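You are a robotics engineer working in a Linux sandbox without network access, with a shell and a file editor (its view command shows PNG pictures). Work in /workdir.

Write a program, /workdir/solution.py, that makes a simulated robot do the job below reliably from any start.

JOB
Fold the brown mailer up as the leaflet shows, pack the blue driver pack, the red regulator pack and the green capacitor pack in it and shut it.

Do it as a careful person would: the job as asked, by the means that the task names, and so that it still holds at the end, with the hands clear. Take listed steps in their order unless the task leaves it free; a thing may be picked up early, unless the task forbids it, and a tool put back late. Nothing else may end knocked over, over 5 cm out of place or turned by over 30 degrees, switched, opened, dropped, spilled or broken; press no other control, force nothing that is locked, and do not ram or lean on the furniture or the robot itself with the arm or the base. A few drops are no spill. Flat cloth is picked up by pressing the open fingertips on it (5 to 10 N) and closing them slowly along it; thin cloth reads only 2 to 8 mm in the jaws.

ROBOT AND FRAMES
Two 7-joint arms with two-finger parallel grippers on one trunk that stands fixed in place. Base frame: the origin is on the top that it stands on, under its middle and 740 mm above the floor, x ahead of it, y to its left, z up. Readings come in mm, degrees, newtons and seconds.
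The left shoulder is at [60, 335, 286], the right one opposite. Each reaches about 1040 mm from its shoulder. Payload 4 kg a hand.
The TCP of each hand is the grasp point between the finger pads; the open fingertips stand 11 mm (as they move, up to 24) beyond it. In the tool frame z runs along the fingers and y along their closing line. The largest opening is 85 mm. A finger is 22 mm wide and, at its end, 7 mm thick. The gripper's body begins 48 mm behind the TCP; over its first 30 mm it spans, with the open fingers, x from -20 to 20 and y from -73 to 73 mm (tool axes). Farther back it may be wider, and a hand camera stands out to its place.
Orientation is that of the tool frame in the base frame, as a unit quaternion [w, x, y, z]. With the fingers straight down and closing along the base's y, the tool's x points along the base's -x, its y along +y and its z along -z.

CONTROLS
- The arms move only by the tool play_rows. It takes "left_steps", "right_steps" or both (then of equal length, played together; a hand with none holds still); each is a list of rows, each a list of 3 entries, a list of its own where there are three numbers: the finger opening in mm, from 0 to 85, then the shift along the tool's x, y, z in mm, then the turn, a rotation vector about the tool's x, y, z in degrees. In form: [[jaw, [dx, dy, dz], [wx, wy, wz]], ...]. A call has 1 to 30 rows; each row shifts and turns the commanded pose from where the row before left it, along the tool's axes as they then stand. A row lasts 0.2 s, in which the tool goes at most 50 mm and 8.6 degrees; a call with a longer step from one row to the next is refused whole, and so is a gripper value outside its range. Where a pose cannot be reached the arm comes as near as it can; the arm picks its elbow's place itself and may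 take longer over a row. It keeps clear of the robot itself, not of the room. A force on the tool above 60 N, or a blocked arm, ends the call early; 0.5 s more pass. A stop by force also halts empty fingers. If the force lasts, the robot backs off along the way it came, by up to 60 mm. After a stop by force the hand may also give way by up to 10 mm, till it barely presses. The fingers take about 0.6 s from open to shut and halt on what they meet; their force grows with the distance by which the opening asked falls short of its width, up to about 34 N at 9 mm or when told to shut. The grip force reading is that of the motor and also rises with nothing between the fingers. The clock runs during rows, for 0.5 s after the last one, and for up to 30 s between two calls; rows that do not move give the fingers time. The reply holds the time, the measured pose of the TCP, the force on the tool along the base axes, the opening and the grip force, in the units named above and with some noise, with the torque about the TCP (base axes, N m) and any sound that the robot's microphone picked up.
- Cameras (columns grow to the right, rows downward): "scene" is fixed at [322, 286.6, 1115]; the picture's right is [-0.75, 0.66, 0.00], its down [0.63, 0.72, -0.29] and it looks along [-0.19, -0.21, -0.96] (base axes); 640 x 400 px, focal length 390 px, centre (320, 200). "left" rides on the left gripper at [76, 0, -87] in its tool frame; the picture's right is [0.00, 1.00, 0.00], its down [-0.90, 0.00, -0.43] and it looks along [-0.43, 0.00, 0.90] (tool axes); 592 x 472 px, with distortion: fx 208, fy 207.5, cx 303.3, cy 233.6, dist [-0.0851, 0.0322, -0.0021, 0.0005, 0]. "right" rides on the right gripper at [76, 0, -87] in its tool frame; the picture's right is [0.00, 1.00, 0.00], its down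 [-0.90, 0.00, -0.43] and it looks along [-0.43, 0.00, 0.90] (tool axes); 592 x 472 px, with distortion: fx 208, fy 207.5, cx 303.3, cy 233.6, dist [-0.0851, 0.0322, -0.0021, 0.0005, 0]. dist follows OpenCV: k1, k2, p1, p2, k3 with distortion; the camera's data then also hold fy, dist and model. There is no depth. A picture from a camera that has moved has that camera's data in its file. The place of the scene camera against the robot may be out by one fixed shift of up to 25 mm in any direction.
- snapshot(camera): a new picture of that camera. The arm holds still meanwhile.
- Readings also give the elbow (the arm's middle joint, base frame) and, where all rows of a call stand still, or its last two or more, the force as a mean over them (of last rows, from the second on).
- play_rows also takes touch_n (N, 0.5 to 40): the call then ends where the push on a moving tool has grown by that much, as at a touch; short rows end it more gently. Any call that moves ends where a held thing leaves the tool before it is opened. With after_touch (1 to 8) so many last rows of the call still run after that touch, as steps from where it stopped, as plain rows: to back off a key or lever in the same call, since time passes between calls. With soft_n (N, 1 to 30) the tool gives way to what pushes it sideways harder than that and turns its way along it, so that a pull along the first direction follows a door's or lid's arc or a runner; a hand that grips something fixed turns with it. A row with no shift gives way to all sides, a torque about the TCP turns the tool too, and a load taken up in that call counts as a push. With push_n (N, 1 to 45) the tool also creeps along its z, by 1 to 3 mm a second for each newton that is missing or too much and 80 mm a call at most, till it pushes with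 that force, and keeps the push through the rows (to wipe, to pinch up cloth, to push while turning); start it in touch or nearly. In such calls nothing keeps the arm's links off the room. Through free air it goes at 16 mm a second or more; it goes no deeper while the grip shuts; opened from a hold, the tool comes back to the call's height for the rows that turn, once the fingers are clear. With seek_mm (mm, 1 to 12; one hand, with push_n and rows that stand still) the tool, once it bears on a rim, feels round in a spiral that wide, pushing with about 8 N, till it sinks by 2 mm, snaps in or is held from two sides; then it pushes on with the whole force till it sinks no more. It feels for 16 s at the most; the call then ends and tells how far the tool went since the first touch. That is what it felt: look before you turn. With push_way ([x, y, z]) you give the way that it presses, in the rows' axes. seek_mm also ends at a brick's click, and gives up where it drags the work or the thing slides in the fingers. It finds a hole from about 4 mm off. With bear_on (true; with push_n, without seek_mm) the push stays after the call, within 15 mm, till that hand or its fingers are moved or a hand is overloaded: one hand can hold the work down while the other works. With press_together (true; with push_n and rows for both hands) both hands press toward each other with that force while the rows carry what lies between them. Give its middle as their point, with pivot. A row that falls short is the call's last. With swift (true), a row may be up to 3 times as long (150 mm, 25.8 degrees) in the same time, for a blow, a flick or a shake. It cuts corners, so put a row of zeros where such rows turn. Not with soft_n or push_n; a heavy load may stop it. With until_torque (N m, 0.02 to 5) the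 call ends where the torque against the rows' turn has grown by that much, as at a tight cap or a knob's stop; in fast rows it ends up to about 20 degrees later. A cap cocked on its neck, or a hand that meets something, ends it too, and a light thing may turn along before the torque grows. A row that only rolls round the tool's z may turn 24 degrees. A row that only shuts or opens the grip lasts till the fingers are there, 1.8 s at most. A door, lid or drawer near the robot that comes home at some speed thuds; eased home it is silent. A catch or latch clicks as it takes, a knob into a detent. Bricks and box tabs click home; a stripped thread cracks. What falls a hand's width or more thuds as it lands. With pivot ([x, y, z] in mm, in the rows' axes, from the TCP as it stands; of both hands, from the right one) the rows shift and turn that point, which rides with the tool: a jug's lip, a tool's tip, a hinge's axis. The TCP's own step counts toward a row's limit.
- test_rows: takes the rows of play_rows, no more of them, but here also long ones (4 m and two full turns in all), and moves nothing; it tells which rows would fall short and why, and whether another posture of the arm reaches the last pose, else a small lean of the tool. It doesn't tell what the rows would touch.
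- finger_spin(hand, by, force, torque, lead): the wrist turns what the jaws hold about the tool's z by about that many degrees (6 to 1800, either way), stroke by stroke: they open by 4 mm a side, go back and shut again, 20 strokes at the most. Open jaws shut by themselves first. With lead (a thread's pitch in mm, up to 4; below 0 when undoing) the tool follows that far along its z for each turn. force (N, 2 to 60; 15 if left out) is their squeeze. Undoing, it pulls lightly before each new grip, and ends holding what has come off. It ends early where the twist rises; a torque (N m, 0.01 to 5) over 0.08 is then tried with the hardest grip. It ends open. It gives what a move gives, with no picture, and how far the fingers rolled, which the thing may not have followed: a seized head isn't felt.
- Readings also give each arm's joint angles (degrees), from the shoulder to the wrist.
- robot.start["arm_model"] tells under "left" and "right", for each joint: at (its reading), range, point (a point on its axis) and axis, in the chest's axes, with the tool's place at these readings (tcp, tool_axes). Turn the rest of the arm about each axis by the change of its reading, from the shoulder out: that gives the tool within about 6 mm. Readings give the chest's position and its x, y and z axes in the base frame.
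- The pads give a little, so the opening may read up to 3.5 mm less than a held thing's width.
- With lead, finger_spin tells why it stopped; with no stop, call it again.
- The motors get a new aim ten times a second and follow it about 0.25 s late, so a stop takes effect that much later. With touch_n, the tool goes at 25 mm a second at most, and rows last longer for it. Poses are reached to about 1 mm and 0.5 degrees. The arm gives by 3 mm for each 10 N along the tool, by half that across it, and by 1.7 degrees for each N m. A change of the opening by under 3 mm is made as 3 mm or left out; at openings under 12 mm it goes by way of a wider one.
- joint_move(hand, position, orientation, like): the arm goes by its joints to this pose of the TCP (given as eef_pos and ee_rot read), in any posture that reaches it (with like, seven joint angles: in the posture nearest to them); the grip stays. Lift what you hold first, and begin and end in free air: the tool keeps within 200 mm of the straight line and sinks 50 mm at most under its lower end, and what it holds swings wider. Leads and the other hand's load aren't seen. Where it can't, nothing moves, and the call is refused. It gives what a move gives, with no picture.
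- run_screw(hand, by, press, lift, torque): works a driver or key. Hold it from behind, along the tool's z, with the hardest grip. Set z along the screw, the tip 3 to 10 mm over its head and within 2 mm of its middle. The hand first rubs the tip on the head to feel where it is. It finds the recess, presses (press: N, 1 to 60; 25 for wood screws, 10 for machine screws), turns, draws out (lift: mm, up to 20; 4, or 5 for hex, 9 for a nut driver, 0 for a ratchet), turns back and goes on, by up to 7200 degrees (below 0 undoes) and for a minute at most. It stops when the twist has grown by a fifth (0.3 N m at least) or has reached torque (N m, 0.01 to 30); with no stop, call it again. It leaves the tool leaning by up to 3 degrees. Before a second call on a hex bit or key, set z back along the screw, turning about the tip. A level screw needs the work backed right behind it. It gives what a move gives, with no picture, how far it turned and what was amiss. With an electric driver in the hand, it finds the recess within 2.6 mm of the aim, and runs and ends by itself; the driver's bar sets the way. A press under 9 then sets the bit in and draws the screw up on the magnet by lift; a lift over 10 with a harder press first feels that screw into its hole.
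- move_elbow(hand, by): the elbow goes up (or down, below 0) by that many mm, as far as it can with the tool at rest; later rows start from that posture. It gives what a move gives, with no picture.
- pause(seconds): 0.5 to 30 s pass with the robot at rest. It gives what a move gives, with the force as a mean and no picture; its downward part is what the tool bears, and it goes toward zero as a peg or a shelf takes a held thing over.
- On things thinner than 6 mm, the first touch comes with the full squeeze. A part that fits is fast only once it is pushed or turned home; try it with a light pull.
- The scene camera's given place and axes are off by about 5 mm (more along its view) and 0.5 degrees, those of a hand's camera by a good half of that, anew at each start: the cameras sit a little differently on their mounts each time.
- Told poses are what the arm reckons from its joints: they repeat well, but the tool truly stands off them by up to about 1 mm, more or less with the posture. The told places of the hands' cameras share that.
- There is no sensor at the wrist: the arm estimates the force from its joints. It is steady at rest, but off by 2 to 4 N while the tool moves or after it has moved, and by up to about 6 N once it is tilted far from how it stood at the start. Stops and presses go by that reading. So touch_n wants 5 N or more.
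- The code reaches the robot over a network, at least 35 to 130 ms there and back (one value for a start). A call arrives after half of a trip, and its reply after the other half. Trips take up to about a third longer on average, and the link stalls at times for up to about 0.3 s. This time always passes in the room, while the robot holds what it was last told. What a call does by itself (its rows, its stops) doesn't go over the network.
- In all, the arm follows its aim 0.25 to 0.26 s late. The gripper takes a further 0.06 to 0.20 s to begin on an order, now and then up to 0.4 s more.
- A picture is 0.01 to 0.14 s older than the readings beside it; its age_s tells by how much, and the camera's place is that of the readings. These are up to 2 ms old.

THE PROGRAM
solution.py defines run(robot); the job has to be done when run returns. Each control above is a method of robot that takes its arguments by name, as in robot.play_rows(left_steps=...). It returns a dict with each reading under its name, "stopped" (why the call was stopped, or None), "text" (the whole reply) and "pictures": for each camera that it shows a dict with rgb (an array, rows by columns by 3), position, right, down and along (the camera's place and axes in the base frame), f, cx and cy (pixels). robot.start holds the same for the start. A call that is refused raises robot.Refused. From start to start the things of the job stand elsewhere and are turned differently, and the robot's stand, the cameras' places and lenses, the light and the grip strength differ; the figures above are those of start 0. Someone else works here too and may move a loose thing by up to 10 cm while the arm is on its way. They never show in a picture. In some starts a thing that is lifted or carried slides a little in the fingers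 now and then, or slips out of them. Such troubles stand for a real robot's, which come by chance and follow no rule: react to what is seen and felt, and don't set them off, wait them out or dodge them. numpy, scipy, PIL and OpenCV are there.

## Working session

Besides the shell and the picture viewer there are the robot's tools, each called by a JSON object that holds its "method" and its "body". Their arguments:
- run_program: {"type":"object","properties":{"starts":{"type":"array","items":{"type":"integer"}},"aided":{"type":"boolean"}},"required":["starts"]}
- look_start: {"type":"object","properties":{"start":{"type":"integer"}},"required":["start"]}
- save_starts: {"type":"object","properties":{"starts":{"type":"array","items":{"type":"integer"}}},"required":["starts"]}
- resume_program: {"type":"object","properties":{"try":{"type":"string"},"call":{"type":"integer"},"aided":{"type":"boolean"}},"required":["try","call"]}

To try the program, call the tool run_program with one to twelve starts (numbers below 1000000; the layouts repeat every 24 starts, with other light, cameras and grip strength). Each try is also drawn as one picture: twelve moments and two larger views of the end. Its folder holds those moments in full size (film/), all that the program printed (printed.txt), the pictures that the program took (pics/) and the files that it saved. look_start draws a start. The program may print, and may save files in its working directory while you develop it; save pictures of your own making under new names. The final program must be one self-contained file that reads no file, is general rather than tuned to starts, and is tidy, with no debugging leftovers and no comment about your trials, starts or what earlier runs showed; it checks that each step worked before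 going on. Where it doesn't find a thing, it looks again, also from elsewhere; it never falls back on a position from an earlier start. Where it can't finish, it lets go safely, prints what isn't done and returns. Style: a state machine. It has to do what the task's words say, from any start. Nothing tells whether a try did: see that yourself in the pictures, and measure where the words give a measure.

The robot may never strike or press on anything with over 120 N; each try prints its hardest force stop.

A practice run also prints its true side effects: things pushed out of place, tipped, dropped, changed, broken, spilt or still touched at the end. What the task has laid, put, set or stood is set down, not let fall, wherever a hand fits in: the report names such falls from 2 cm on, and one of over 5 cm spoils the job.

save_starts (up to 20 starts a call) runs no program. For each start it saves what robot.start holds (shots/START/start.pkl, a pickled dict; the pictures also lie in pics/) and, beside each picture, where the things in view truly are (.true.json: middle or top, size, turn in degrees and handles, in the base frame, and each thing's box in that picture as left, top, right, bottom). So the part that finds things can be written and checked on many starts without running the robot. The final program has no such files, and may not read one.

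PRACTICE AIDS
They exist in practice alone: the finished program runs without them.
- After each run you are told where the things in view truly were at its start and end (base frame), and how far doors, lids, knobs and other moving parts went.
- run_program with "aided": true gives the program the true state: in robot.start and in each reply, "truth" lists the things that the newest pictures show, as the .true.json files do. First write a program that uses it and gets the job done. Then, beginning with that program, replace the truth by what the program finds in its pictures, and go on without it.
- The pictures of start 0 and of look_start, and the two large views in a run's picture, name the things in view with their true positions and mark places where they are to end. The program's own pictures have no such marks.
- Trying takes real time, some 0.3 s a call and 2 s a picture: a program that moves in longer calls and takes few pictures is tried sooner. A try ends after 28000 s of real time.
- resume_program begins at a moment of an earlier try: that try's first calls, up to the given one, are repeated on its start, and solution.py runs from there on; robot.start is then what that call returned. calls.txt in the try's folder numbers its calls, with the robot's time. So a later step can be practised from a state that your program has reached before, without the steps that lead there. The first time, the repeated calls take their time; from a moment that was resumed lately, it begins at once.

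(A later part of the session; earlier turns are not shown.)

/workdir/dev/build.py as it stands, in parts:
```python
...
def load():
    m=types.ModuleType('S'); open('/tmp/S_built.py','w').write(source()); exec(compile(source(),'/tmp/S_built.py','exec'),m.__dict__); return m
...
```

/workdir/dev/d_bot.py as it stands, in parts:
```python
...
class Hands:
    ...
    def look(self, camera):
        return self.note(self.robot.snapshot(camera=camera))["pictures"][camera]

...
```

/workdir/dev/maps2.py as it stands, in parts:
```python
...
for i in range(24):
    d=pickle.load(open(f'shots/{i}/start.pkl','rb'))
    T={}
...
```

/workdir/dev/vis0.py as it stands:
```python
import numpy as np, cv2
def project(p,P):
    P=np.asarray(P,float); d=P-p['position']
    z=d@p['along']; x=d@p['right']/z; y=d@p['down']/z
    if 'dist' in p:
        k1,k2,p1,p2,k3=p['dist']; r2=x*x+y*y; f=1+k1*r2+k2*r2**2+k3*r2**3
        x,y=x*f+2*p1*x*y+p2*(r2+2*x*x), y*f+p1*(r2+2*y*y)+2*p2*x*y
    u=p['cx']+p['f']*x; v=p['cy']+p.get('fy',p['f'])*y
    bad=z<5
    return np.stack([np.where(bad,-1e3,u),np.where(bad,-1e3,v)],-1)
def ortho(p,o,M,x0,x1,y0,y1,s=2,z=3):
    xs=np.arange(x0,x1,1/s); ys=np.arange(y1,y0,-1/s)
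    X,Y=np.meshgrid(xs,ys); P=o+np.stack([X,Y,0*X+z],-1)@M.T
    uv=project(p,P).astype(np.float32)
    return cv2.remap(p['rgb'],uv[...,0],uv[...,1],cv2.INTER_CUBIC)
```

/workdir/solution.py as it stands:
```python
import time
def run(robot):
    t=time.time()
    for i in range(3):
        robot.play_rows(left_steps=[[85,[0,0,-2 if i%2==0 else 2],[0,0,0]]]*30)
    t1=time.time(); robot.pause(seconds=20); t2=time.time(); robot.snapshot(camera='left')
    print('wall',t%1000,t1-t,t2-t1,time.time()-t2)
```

```bash
cd /workdir && python3 dev/maps2.py
```

```text
0 br(181,98,71) bl(194,-206,-6) re(234,477,129) gr(15,-207,-74)
1 br(133,-49,-87) bl(270,323,-20) re(333,-305,-164) gr(239,219,-104)
2 br(151,-6,-104) bl(55,206,1) re(179,-416,180) gr(214,363,48)
3 br(280,-150,123) bl(231,-439,179) red  missing gr(145,-556,-153)
4 br(197,367,-100) bl(46,730,-81) re(228,41,120) gr(306,679,46)
5 br(340,-168,80) bl(115,-560,48) re(173,149,-174) gr(278,-595,-70)
6 br(214,-44,60) bl(262,-316,-36) re(159,314,70) gr(211,-464,47)
7 br(212,-130,59) bl(230,-384,-45) re(166,235,-24) gr(183,-492,-156)
8 br(237,100,80) bl(40,-153,-53) re(184,428,153) gr(287,-204,-93)
9 br(163,-75,55) bl(269,-309,-85) re(214,319,-162) gr(188,-354,-173)
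10 br(180,61,97) bl(188,-295,-60) re(260,390,-81) gr(70,-165,145)
11 br(339,-232,74) bl(101,-596,-9) re(211,110,-47) gr(168,-468,17)
12 br(240,62,73) bl(211,-263,-22) re(204,362,-163) gr(71,-169,85)
13 br(209,103,82) bl(291,-188,175) re(199,391,-12) gr(117,-184,-64)
14 br(224,-24,94) bl(238,-349,-61) re(60,197,-151) gr(27,-234,12)
15 br(326,-115,73) bl(369,-366,-146) re(290,200,14) gr(230,-424,29)
16 br(265,9,84) bl(219,-319,160) red  missing gr(7,-230,42)
17 br(248,-1,77) bl(242,-440,-122) re(369,340,-89) gr(194,-334,-9)
18 br(230,90,103) bl(236,-225,-169) re(191,392,-125) gr(379,-121,168)
19 br(199,78,63) bl(333,-301,-167) re(243,395,67) gr(238,-211,79)
20 br(271,-34,83) bl(185,-341,27) re(256,312,97) gr(50,-224,136)
21 br(169,-119,70) bl(325,-407,-167) re(165,248,165) gr(208,-432,-167)
22 br(196,-93,76) bl(212,-385,-114) re(70,150,-1) gree missing
23 br(212,46,124) bl(277,-274,52) re(197,326,137) gr(163,-273,62)
(1296, 1440, 3)
```

View /workdir/tmp/a.png

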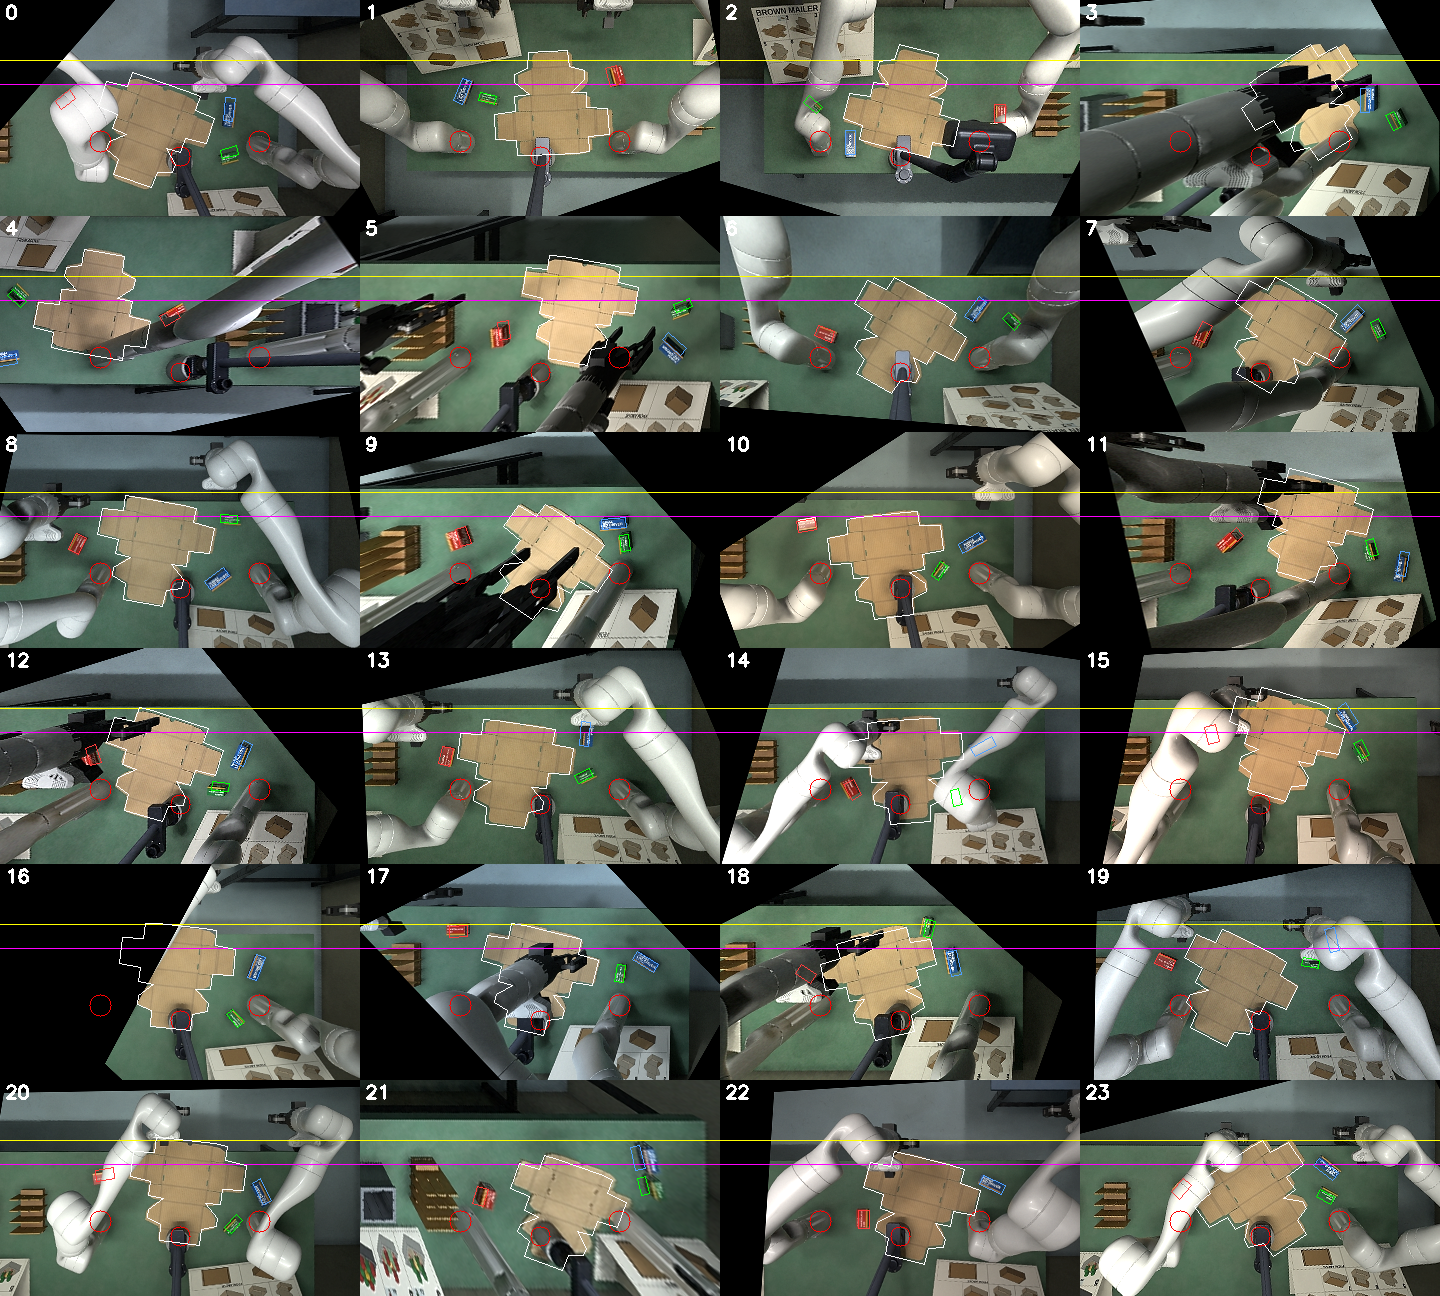

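View /workdir/tmp/leaf.png

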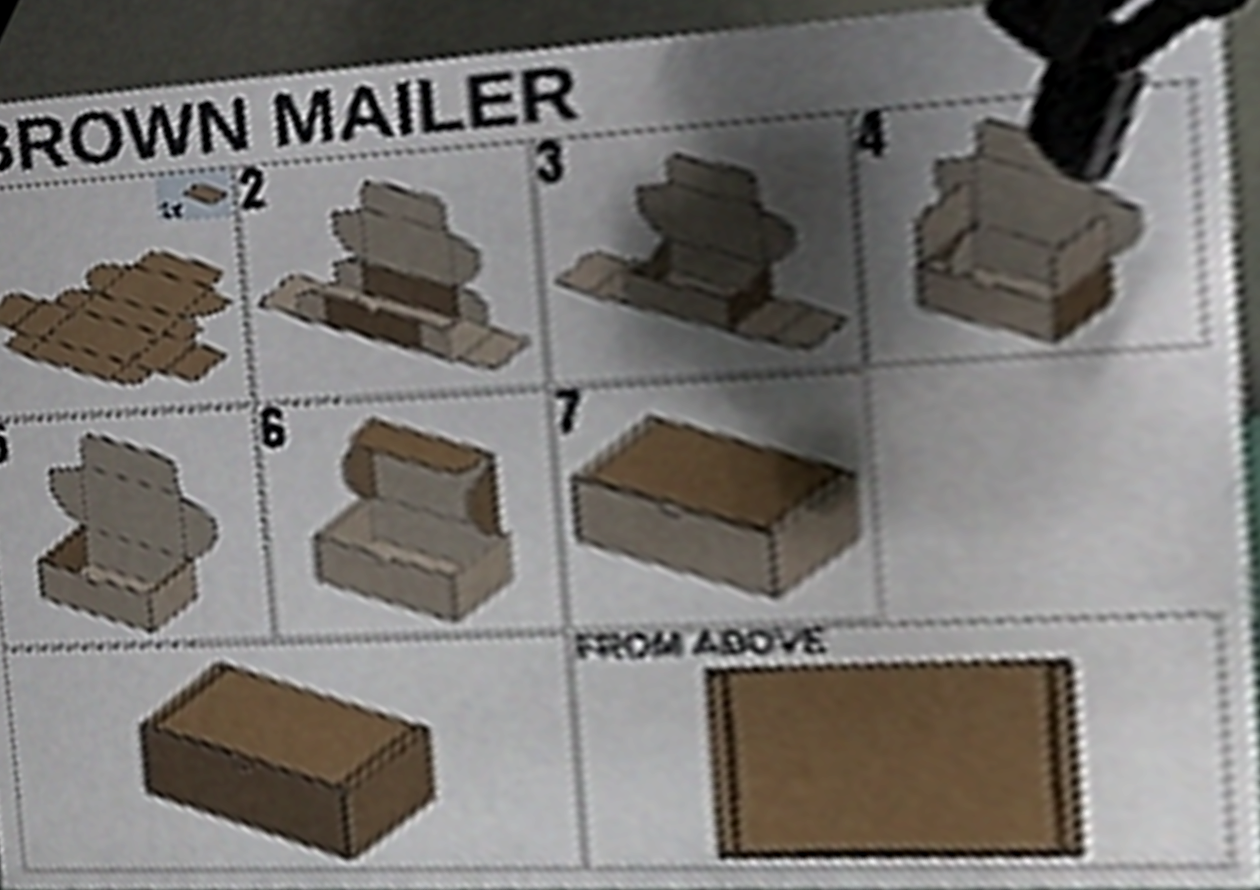

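```bash
cd /workdir && grep -il "spares" -r runs --include=*.txt | head; cat runs/021*/printed.txt | head -20; cat runs/021*/calls.txt | tail -5; cat runs/021*/solution.py; cat runs/020*/solution.py
```

```text
87 200.6 s play_rows
88 205.2 s pause
89 207.2 s play_rows
90 207.3 s snapshot
91 207.4 s snapshot
import sys; sys.path.insert(0,'/workdir/dev')
from x import *
def run(robot):
    b=prep(robot); b.look('scene'); A=b.frame=b.box()
    for h in HANDS: b.aim[h]=b.aim[h].moved(jaw=0)
    b.play({'left':[b.aim['left'].back(90)],'right':[b.aim['right'].back(130)]})
    b.play({'left':[Pose(vec(500,330,130),b.aim['left'].axes,0),Pose(vec(500,330,260),upright(EX),0)]})
    g=pinch_front(-60,1,-20); B=Place(255,100,30)
    b.play({'right':[Pose(vec(200,-30,200),b.aim['right'].axes,0)]})
    enter(b,'right',A.poses(g)+[P.poses(g[-1:])[0] for P in blend(A,B,4)],hover=60)
    b.play({'right':A.poses(g)}); b.st('pinch')
    drag(b,'right',A,B,g[-1]); b.frame=B; b.look('scene'); b.st('dragged'); b.joints()
    B=b.frame=b.box(); ang=b.angles()
    do_ear(b,B,'left','back',1,ang,True); b.look('left')
    do_ear(b,B,'left','front',1,ang); b.look('left'); b.look('scene'); b.st('end')
import sys; sys.path.insert(0,'/workdir/dev')
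from x import *
def run(robot):
    b=prep(robot); b.look('scene');b.look('right'); B=b.frame=b.box()
    for h in HANDS: b.aim[h]=b.aim[h].moved(jaw=0)
    c=Crease((0,59),(0,1))
    P=lambda *a:b.play({'left':B.poses(list(a))})
    P(c.tip(265,30,38),c.tip(265,-15,38),c.tip(228,-15,38)); b.st('under')
    for a in((224,5,38),(220,15,38),(218,30,40),(216,45,45),(216,60,45),(216,75,45),(216,90,45),(216,102,45)):
        P(c.behind(*a)); b.st('%d/%d'%a[:2])
    b.wait(2); b.st('held')
    P(c.behind(216,80,50),c.behind(216,60,55),c.behind(200,35,55)); b.st('off')
    P(c.tip(90,48,55)); b.st('low')
    for a in((55,55,55),(55,70,55),(52,85,50),(52,100,45),(52,115,40),(52,128,35),(52,138,30)):
        P(c.behind(*a)); b.st('%d/%d'%a[:2])
    b.wait(7); b.st('held'); b.joints()
    P(*[c.behind(*a) for a in((52,115,40),(52,100,45),(52,85,50),(55,60,55))]); b.look('scene'); b.st('back')
```

```bash
cd /workdir && cat runs/028*/solution.py; cat runs/023*/solution.py; cat runs/022*/solution.py;  python3 -c "
import json
for t in json.load(open('shots/17/pics/000_scene.true.json'))['things'][:30]: print({k:v for k,v in t.items() if k!='box'})
" | cut -c1-330 | head -12
```

```text
import sys; sys.path.insert(0,'/workdir/dev')
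from x import *
def run(robot):
    b=prep(robot); b.look('right'); B=b.frame=b.box()
    b.aim['right']=b.aim['right'].moved(jaw=0); b.aim['left']=b.aim['left'].moved((0,0,-8),jaw=0)
    b.play({'left':[b.aim['left']]})
    c=Crease((-25,-59),(0,-1))
    P=lambda *a:b.play({'right':B.poses(list(a))})
    for top,t in((147,28),(154,24),(162,20)):
        P(*[c.behind(52,a,t) for a in(100,120,135)][1 if top==147 else 0:],c.behind(52,top,t,3)); b.st('%d'%top)
        b.wait(7); b.st('held')
        P(*[c.behind(52,a,30) for a in(135,120,105,90,75)]); b.st('back'); b.wait(3); b.st('rest')
    b.look('scene'); b.wait(10); b.st('rest')
import sys; sys.path.insert(0,'/workdir/dev')
from x import *
def run(robot):
    b=prep(robot); b.look('scene'); A=b.frame=b.box()
    for h in HANDS: b.aim[h]=b.aim[h].moved(jaw=0)
    park(b,'left'); let_go(b,'right'); lift(b,'right',160)
    g=pinch_front(0,1,0); B=Place(255,-100,150)
    enter(b,'right',A.poses(g)+[P.poses(g[-1:])[0] for P in blend(A,B,8)],hover=40)
    b.play({'right':A.poses(g)}); b.st('pinch')
    drag(b,'right',A,B,g[-1]); b.frame=B; let_go(b,'right'); park(b,'right'); b.look('scene'); b.st('dragged')
    B=b.frame=b.box(); g=pinch_front(60,-1,20)
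    enter(b,'left',B.poses(g),hover=40); b.play({'left':B.poses(g)}); b.look('left'); b.st('pinch'); ang=b.angles()
    do_ear(b,B,'right','back',-1,ang,True)
    do_ear(b,B,'right','front',-1,ang); lift(b,'right',200); let_go(b,'left'); lift(b,'left',200); b.look('left'); b.look('scene'); b.st('ears')
    B=b.frame=b.box(); a,u=pinch_ear(1,b.angles()['back'])
    enter(b,'left',B.poses(a+u),hover=40); b.look('left'); b.play({'left':B.poses(a)}); b.st('earpinch')
    b.play({'left':B.poses(u)},step=6,swing=3); b.st('upright')
    do_side(b,B,'left','right',-1,u[-1],press=3)
    let_go(b,'right'); b.look('right'); b.look('scene'); b.st('end')
import sys; sys.path.insert(0,'/workdir/dev')
from x import *
def run(robot):
    b=prep(robot); b.look('scene'); B=b.frame=b.box()
    for h in HANDS: b.aim[h]=b.aim[h].moved(jaw=0)
    g=pinch_front(-60,1,-20)[-1]
    E,U,O,D=side_paths(1)
    lift(b,'left',200)
    enter(b,'left',B.poses(E+U+O+D),hover=80); b.look('right')
    b.play({'right':B.poses([tilted(g,1,6)])},step=5,swing=2); b.st('tilt')
    b.play({'left':B.poses(E)},step=20); b.st('under')
    b.play({'right':B.poses([g.moved((0,0,-1))])},step=5,swing=2); b.st('down')
    for i,p in enumerate(U+O+D):
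        b.play({'left':B.poses([p])},step=12); b.st('r%d'%i)
        if i in(3,6,10,13): b.look('right')
    b.play({'left':B.poses([D[-1].moved(jaw=0,rows=4)])}); b.st('pinch'); b.look('right'); b.look('scene'); b.st('end')
{'name': 'brown mailer', 'centre': [248.0, -1.0, 2.0], 'size': [196.0, 118.0, 3.0], 'yaw': 77.0, 'tilt': 0, 'foot_top_z': [0.0, 3.0]}
{'name': 'blue driver pack', 'centre': [242.0, -440.0, 11.0], 'size': [100.0, 40.0, 22.0], 'yaw': -122.0, 'tilt': 0, 'foot_top_z': [0.0, 22.0]}
{'name': 'brown mailer inside', 'top': [244.0, 0.0, 3.0], 'size': [152.0, 91.0], 'yaw': 77.0}
{'name': 'red regulator pack', 'centre': [369.0, 340.0, 11.0], 'size': [75.0, 46.0, 22.0], 'yaw': -89.0, 'tilt': 0, 'foot_top_z': [0.0, 22.0]}
{'name': 'green capacitor pack', 'centre': [194.0, -334.0, 11.0], 'size': [70.0, 36.0, 22.0], 'yaw': -9.0, 'tilt': 0, 'foot_top_z': [0.0, 22.0]}
{'name': 'brown mailer right front ear', 'centre': [365.0, 96.0, 2.0], 'handles': [[365.0, 117.0, 2.0]], 'moves': 'turns', 'axis': [0.97, -0.23, 0.0], 'pivot': [360.0, 70.0, 2.0], 'now': -0.0, 'shut_open': [90.0, 0.0]}
{'name': 'brown mailer left front ear', 'centre': [309.0, -140.0, 2.0], 'handles': [[300.0, -159.0, 2.0]], 'moves': 'turns', 'axis': [-0.97, 0.23, 0.0], 'pivot': [317.0, -115.0, 2.0], 'now': -0.0, 'shut_open': [90.0, 0.0]}
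{'name': 'brown mailer left inner wall', 'centre': [201.0, -201.0, 2.0], 'handles': [[195.0, -225.0, 2.0]], 'moves': 'turns', 'axis': [-0.97, 0.23, 0.0], 'pivot': [209.0, -169.0, 2.0], 'now': 0.0, 'shut_open': [90.0, 0.0]}
{'name': 'brown mailer left wall top', 'centre': [209.0, -165.0, 2.0], 'moves': 'turns', 'axis': [-0.97, 0.23, 0.0], 'pivot': [210.0, -162.0, 2.0], 'now': 0.0, 'shut_open': [90.0, 0.0]}
{'name': 'brown mailer front wall', 'centre': [338.0, -22.0, 2.0], 'moves': 'turns', 'axis': [-0.23, -0.97, 0.0], 'pivot': [305.0, -15.0, 2.0], 'now': 0.0, 'shut_open': [90.0, 0.0]}
{'name': 'brown mailer left outer wall', 'centre': [218.0, -130.0, 2.0], 'moves': 'turns', 'axis': [-0.97, 0.23, 0.0], 'pivot': [225.0, -97.0, 2.0], 'now': -0.0, 'shut_open': [90.0, 0.0]}
{'name': 'brown mailer right wall top', 'centre': [287.0, 163.0, 2.0], 'moves': 'turns', 'axis': [0.97, -0.23, 0.0], 'pivot': [286.0, 160.0, 2.0], 'now': 0.0, 'shut_open': [90.0, 0.0]}
```

```bash
cd /workdir
cat > tmp/t.py <<'E'
import sys,json,glob,pickle; sys.path.insert(0,'dev')
from vis0 import *
tiles=[]
for i in range(24):
    d=pickle.load(open(f'shots/{i}/start.pkl','rb'))
    xs=np.arange(-300,800,5.); ys=np.arange(-900,900,5.)
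    X,Y=np.meshgrid(xs,ys,indexing='ij'); P=np.stack([X,Y,0*X],-1)
    free=np.zeros(X.shape,bool)
    for c,p in d['pictures'].items():
        uv=project(p,P).astype(np.float32)
        dd=P-p['position']; ok=(dd@p['along'])/np.linalg.norm(dd,axis=-1)>0.5
        im=cv2.remap(cv2.GaussianBlur(p['rgb'],(0,0),1),uv[...,0],uv[...,1],cv2.INTER_LINEAR).astype(float)
        r,g,b=im[...,0],im[...,1],im[...,2]
        free|=ok&(g>1.15*r)&(g>1.1*b)&(g>20)
    rows=free.sum(1); xe=xs[np.where(rows>25)[0].max()]; xb=xs[np.where(rows>25)[0].min()]
    cols=free.sum(0); print(i,'x',xb,xe,'y',ys[np.where(cols>15)[0][[0,-1]]], 'cam',np.round(d['pictures']['scene']['position']),'L',np.round(d['left_eef_pos']),'R',np.round(d['right_eef_pos']))
    t=(free[::-1,::-1]*255).astype('uint8'); t=cv2.cvtColor(t,cv2.COLOR_GRAY2BGR); cv2.putText(t,str(i),(5,18),0,0.6,(0,255,255),2); t[:,0]=(0,0,255); t[0]=(0,0,255); tiles.append(t)
cv2.imwrite('tmp/a.png',np.vstack([np.hstack(tiles[4*r:4*r+4]) for r in range(6)]))
E
python3 tmp/t.py
```

```text
0 x -300.0 315.0 y [-410.  895.] cam [ 322.  287. 1115.] L [521. 522. 300.] R [376.  17. 257.]
1 x -65.0 640.0 y [-805.  565.] cam [-1.000e+00 -4.700e+01  1.046e+03] L [420. 187. 312.] R [ 424. -178.  305.]
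2 x -75.0 635.0 y [-900.  570.] cam [-250.  203. 1371.] L [509. 365. 264.] R [452. -77. 331.]
3 x -250.0 435.0 y [-745.  895.] cam [ 543. -964.  664.] L [543. -30. 292.] R [ 416. -627.  330.]
4 x -50.0 650.0 y [-805.  895.] cam [-201. 1167.  764.] L [441. 587. 294.] R [ 499. -335.  244.]
5 x -250.0 630.0 y [-835.  895.] cam [ 1010. -1038.   908.] L [540. -61. 294.] R [ 456. -614.  303.]
6 x -200.0 410.0 y [-825.  895.] cam [-79.  -6. 785.] L [543. -14. 331.] R [ 416. -400.  298.]
7 x -300.0 420.0 y [-720.  555.] cam [ 364. -741.  916.] L [542. -40. 297.] R [ 448. -468.  236.]
8 x -300.0 620.0 y [-475.  830.] cam [ 555.   13. 1077.] L [428. 336. 328.] R [537. -88. 242.]
9 x -265.0 655.0 y [-625.  895.] cam [ 721. -762.  497.] L [539. -69. 296.] R [ 453. -434.  287.]
10 x -300.0 370.0 y [-470.  780.] cam [372. 142. 997.] L [450. 305. 324.] R [ 435. -148.  303.]
11 x -255.0 460.0 y [-765.  580.] cam [ 387. -940.  755.] L [535. -92. 255.] R [ 418. -467.  260.]
12 x -290.0 410.0 y [-560.  895.] cam [ 591. -642.  784.] L [414. 201. 315.] R [ 442. -126.  286.]
13 x -285.0 415.0 y [-630.  880.] cam [ 455.   71. 1089.] L [418. 348. 337.] R [453. -79. 321.]
14 x -270.0 425.0 y [-615.  650.] cam [ 539. -278. 1360.] L [377. -14. 335.] R [ 500. -467.  243.]
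15 x -255.0 455.0 y [-675.  580.] cam [ 640. -138. 1003.] L [544.  -0. 309.] R [ 439. -611.  297.]
16 x -300.0 635.0 y [-575.  305.] cam [ 387.  180. 1020.] L [543.  21. 299.] R [ 431. -412.  332.]
17 x -185.0 470.0 y [-715.  680.] cam [ 561. -568.  891.] L [537.  87. 308.] R [ 374. -266.  327.]
18 x -210.0 700.0 y [-540.  895.] cam [ 686. -540.  837.] L [509. 416. 314.] R [452. -84. 287.]
19 x -280.0 680.0 y [-630.  685.] cam [ 542.   40. 1083.] L [484. 246. 239.] R [ 443. -121.  313.]
20 x -300.0 375.0 y [-570.  835.] cam [ 568.  -26. 1393.] L [542.  29. 340.] R [ 518. -365.  308.]
21 x -225.0 795.0 y [-710.  895.] cam [1624. 1319.  903.] L [375. -40. 280.] R [ 417. -597.  259.]
22 x -300.0 315.0 y [-605.  565.] cam [ 361. -238. 1066.] L [371. -57. 271.] R [ 470. -588.  243.]
23 x -300.0 385.0 y [-575.  805.] cam [ 617.   80. 1390.] L [441. 132. 248.] R [ 462. -288.  258.]
```

View /workdir/tmp/a.png

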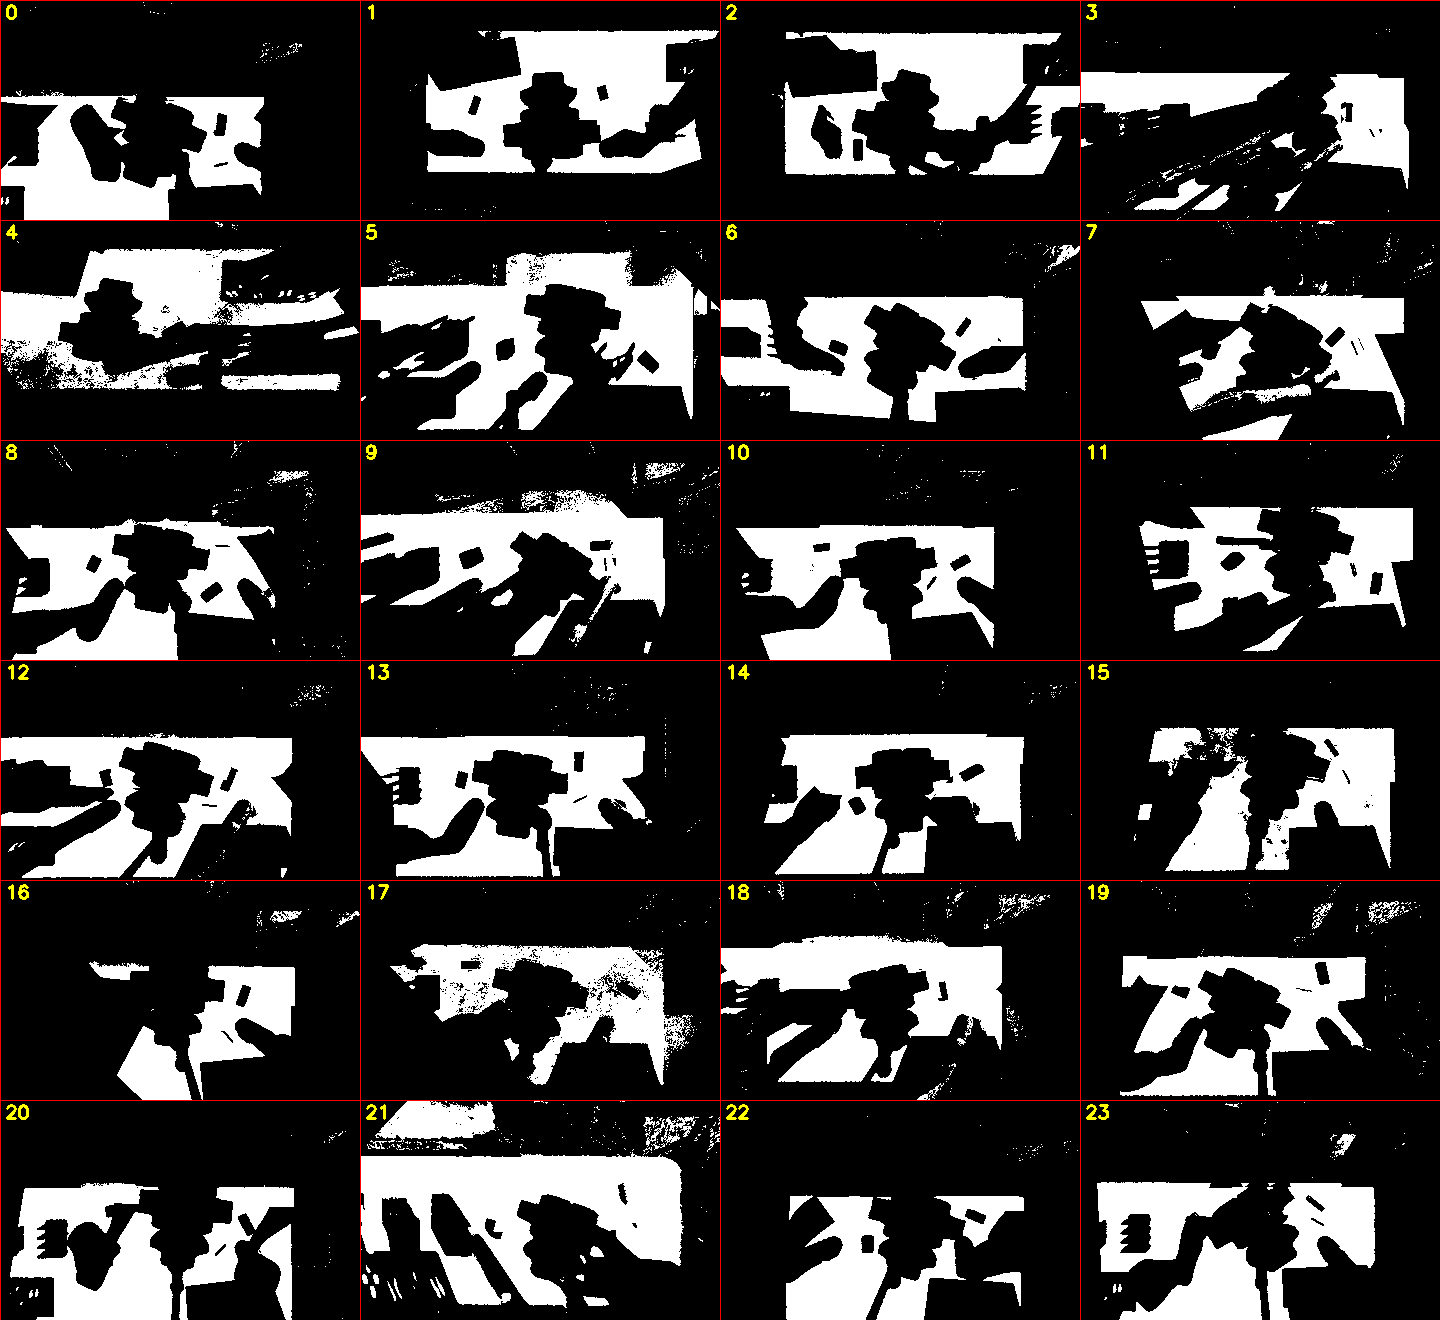

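```bash
cd /workdir && cat runs/015*/solution.py | tail -22; cat runs/016*/solution.py | tail -12; cat runs/019*/solution.py | tail -14; cat runs/031*/solution.py | tail; cat runs/032*/solution.py | tail; cut -c1-200 runs/031*/log.txt runs/032*/log.txt | tail -14
```

```text
import sys; sys.path.insert(0,'/workdir/dev')
from x import *
def run(robot):
    b=prep(robot); b.look('right'); B=b.frame=b.box()
    b.play({'left':[b.aim['left'].moved((0,0,-8))]})
    c=Crease((-25,-59),(0,-1))
    P=lambda *a:b.play({'right':B.poses(list(a))})
    P(c.tip(77,30,0),c.tip(77,8,0),c.tip(77,-1,0,2),c.tip(59,-1,0,3)); b.st('catch')
    P(*[c.behind(59,a,0) for a in(5,12,20,28,36,45)]); b.st('up')
    b.wait(2); b.st('held')
    P(c.behind(80,45,0),c.tip(85,20,25)); b.st('off')
    P(c.tip(80,9,25),c.tip(62,9,25)); b.st('under')
    fold=[c.behind(52,a,25 if a<30 else 35) for a in(20,30,45,60,75,90,105,120,130,139)]
    P(*fold[:5]); b.st('75')
    P(*fold[5:]); b.st('139')
    b.wait(7); b.st('held'); b.joints()
    P(*fold[::-1][:6]); b.st('back')
    f=Crease((0,241),(0,1)); c=Crease((0,59),(0,1))
    P=lambda *a:b.play({'left':B.poses(list(a))})
    enter(b,'left',B.poses([f.tip(72,30,0),c.behind(205,60,58),c.behind(52,138,30)]),hover=60); b.look('left'); b.look('scene')
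    P(f.tip(72,8,0),f.tip(72,-1,0,2),f.tip(54,-1,0,3)); b.st('catch')
    P(*[f.behind(54,a,0) for a in(5,12,20,28,36,45)]); b.st('up')
    b.wait(2); b.st('held')
    P(f.behind(75,45,0),f.tip(80,20,25)); b.st('off')
    P(f.tip(75,9,25),f.tip(52,9,25)); b.st('under')
    for a in((228,8,27),(222,15,30),(218,30,40),(214,45,50),(205,60,58),(150,63,58),(100,65,57),(55,70,55),(52,85,50),(52,100,45),(52,115,40),(52,128,35),(52,138,30)):
        P(c.behind(*a)); b.st('%d/%d'%a[:2])
    b.wait(7); b.st('held'); b.joints()
    P(*[c.behind(*a) for a in((52,115,40),(52,100,45),(52,85,50),(55,60,55))]); b.look('scene'); b.st('back')
    B=Place(300,15,-50)
    b.play({'right':[P.poses(g[-1:])[0] for P in blend(A,B,4)]}); b.frame=B; b.st('dragged'); b.joints()
    b.play({'right':B.poses([g[-1].moved(jaw=45,rows=3),g[0]])}); b.look('scene'); b.st('free')
    B=b.frame=b.box()
    hold=B.poses(press_path((0,-15),lean(-EY,20)@upright(-EY),depth=6))
    enter(b,'right',hold,hover=70); b.play({'right':hold}); b.st('hold'); b.joints()
    c=Crease((0,59),(0,1))
    P=lambda *a:b.play({'left':B.poses(list(a))})
    enter(b,'left',B.poses([c.tip(275,30,20),c.behind(205,60,55),c.behind(52,138,30)]),hover=60); b.look('left'); b.look('scene')
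    P(c.tip(275,-25,20),c.tip(222,-25,20)); b.st('under')
    for a in((220,15,30),(218,30,40),(214,45,48),(205,60,55),(150,63,55),(100,65,55),(55,70,55),(52,85,50),(52,100,45),(52,115,40),(52,128,35),(52,138,30)):
        P(c.behind(*a)); b.st('%d/%d'%a[:2])
    b.wait(7); b.st('held'); b.joints()
    P(*[c.behind(*a) for a in((52,115,40),(52,100,45),(52,85,50),(55,60,55))]); b.look('scene'); b.st('back')
from x import *
def run(robot):
    b=prep(robot); b.look('right'); B=b.frame=b.box()
    s=-1; H,W='left','right'
    P=lambda z,rows=1: corner_at((s*93,-8,z),upright(-EY),(0,0),0,rows)
    b.play({W:B.poses([P(100,4),P(78)])}); b.st('go')
    for z in (72,70,68,66,63):
        b.play({W:B.poses([P(z,2)])}); b.st('z%d'%z)
    log(b.reading['text'][-400:])
    b.play({W:B.poses([P(110)])}); b.look(W); b.look('scene'); b.st('end')
    b=prep(robot); b.look('right'); B=b.frame=b.box()
    s=-1; H,W='left','right'; b.aim[H]=b.aim[H].moved(jaw=85); b.aim[W]=b.aim[W].moved(jaw=0)
    T=[p.moved((5,0,0)) for p in t_hold(-s,1)]
    b.play({H:B.poses(T[:2]+[p.moved((0,-1,0),rows=3) for p in T[2:]])},step=20); b.st('T')
    P=lambda z,rows=1: corner_at((s*93,-8,z),upright(-EY),(0,0),0,rows)
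    b.play({W:B.poses([P(78)])}); b.st('go')
    for z in (71,68,65):
        b.play({W:B.poses([P(z,2)])}); b.st('z%d'%z)
    log([k for k in b.reading if 'left' not in k and 'right' not in k])
    b.play({W:B.poses([P(110)])}); b.look(W); lift(b,H,150); b.look('scene'); b.st('end')
right_grasp_force: 28.4
right_joint angles: [40.3, 24.0, 7.9, 123.7, -5.9, 32.6, 33.5]
right_elbow: [195.1, -223.0, 670.0]
right joints allow a turn about the tool's z of: [260.0, -220.0]
chest position: [-0.1, -0.1, 285.8]
chest axes: [[1.0, 0.0, 0.0002], [0.0, 1.0, -0.0001], [-0.0002, 0.0001, 1.0]]
383.1 end     L[96 -25 140] F[1 -0 1] g85 e0 R[-93 -8 135] F[-0 0 -0] g0 e1 |254,-101,2 y152 t0| F83 L-12 fe-89 o-89 t-69 i-109 w--1 fe+74 be+81
386.3 T       L[95 -22 65] F[-0 -1 1] g85 e1 R[-93 -7 134] F[-0 0 -0] g0 e0 |253,-104,2 y153 t0| F83 fe-89 be-89 o-89 t-69 i-109 w--1 fe+74 be+81
387.2 go      L[95 -22 65] F[-0 -1 1] g85 e1 R[-93 -8 102] F[-0 -0 1] g0 e1 |253,-104,2 y153 t0| F83 fe-89 be-89 o-89 t-69 i-109 w--1 fe+74 be+81
388.2 z71     L[95 -22 65] F[-0 -1 1] g85 e1 R[-93 -9 95] F[-1 -0 4] g0 e1 |253,-104,2 y153 t0| F83 fe-89 be-89 o-89 t-69 i-109 w--1 fe+74 be+81
389.2 z68     L[95 -22 65] F[-0 -0 1] g85 e1 R[-93 -9 95] F[0 1 11] g0 e3 |253,-104,2 y153 t0| F83 fe-89 be-89 o-89 t-69 i-109 w--1 fe+74 be+81
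390.2 z65     L[95 -22 65] F[-0 -1 1] g85 e1 R[-93 -9 95] F[1 3 18] g0 e6 |253,-104,2 y153 t0| F83 fe-89 be-89 o-89 t-69 i-109 w--1 fe+74 be+81
['stopped', 'text', 't', 'chest position', 'chest axes', 'taken', 'truth', 'pictures', 'arm_model']
392.4 end     L[95 -22 149] F[-0 -3 -1] g85 e1 R[-93 -9 133] F[1 0 0] g0 e1 |253,-104,2 y153 t0| F83 L-11 fe-89 be-89 o-89 t-69 i-109 w--1 fe+74 be+81
```

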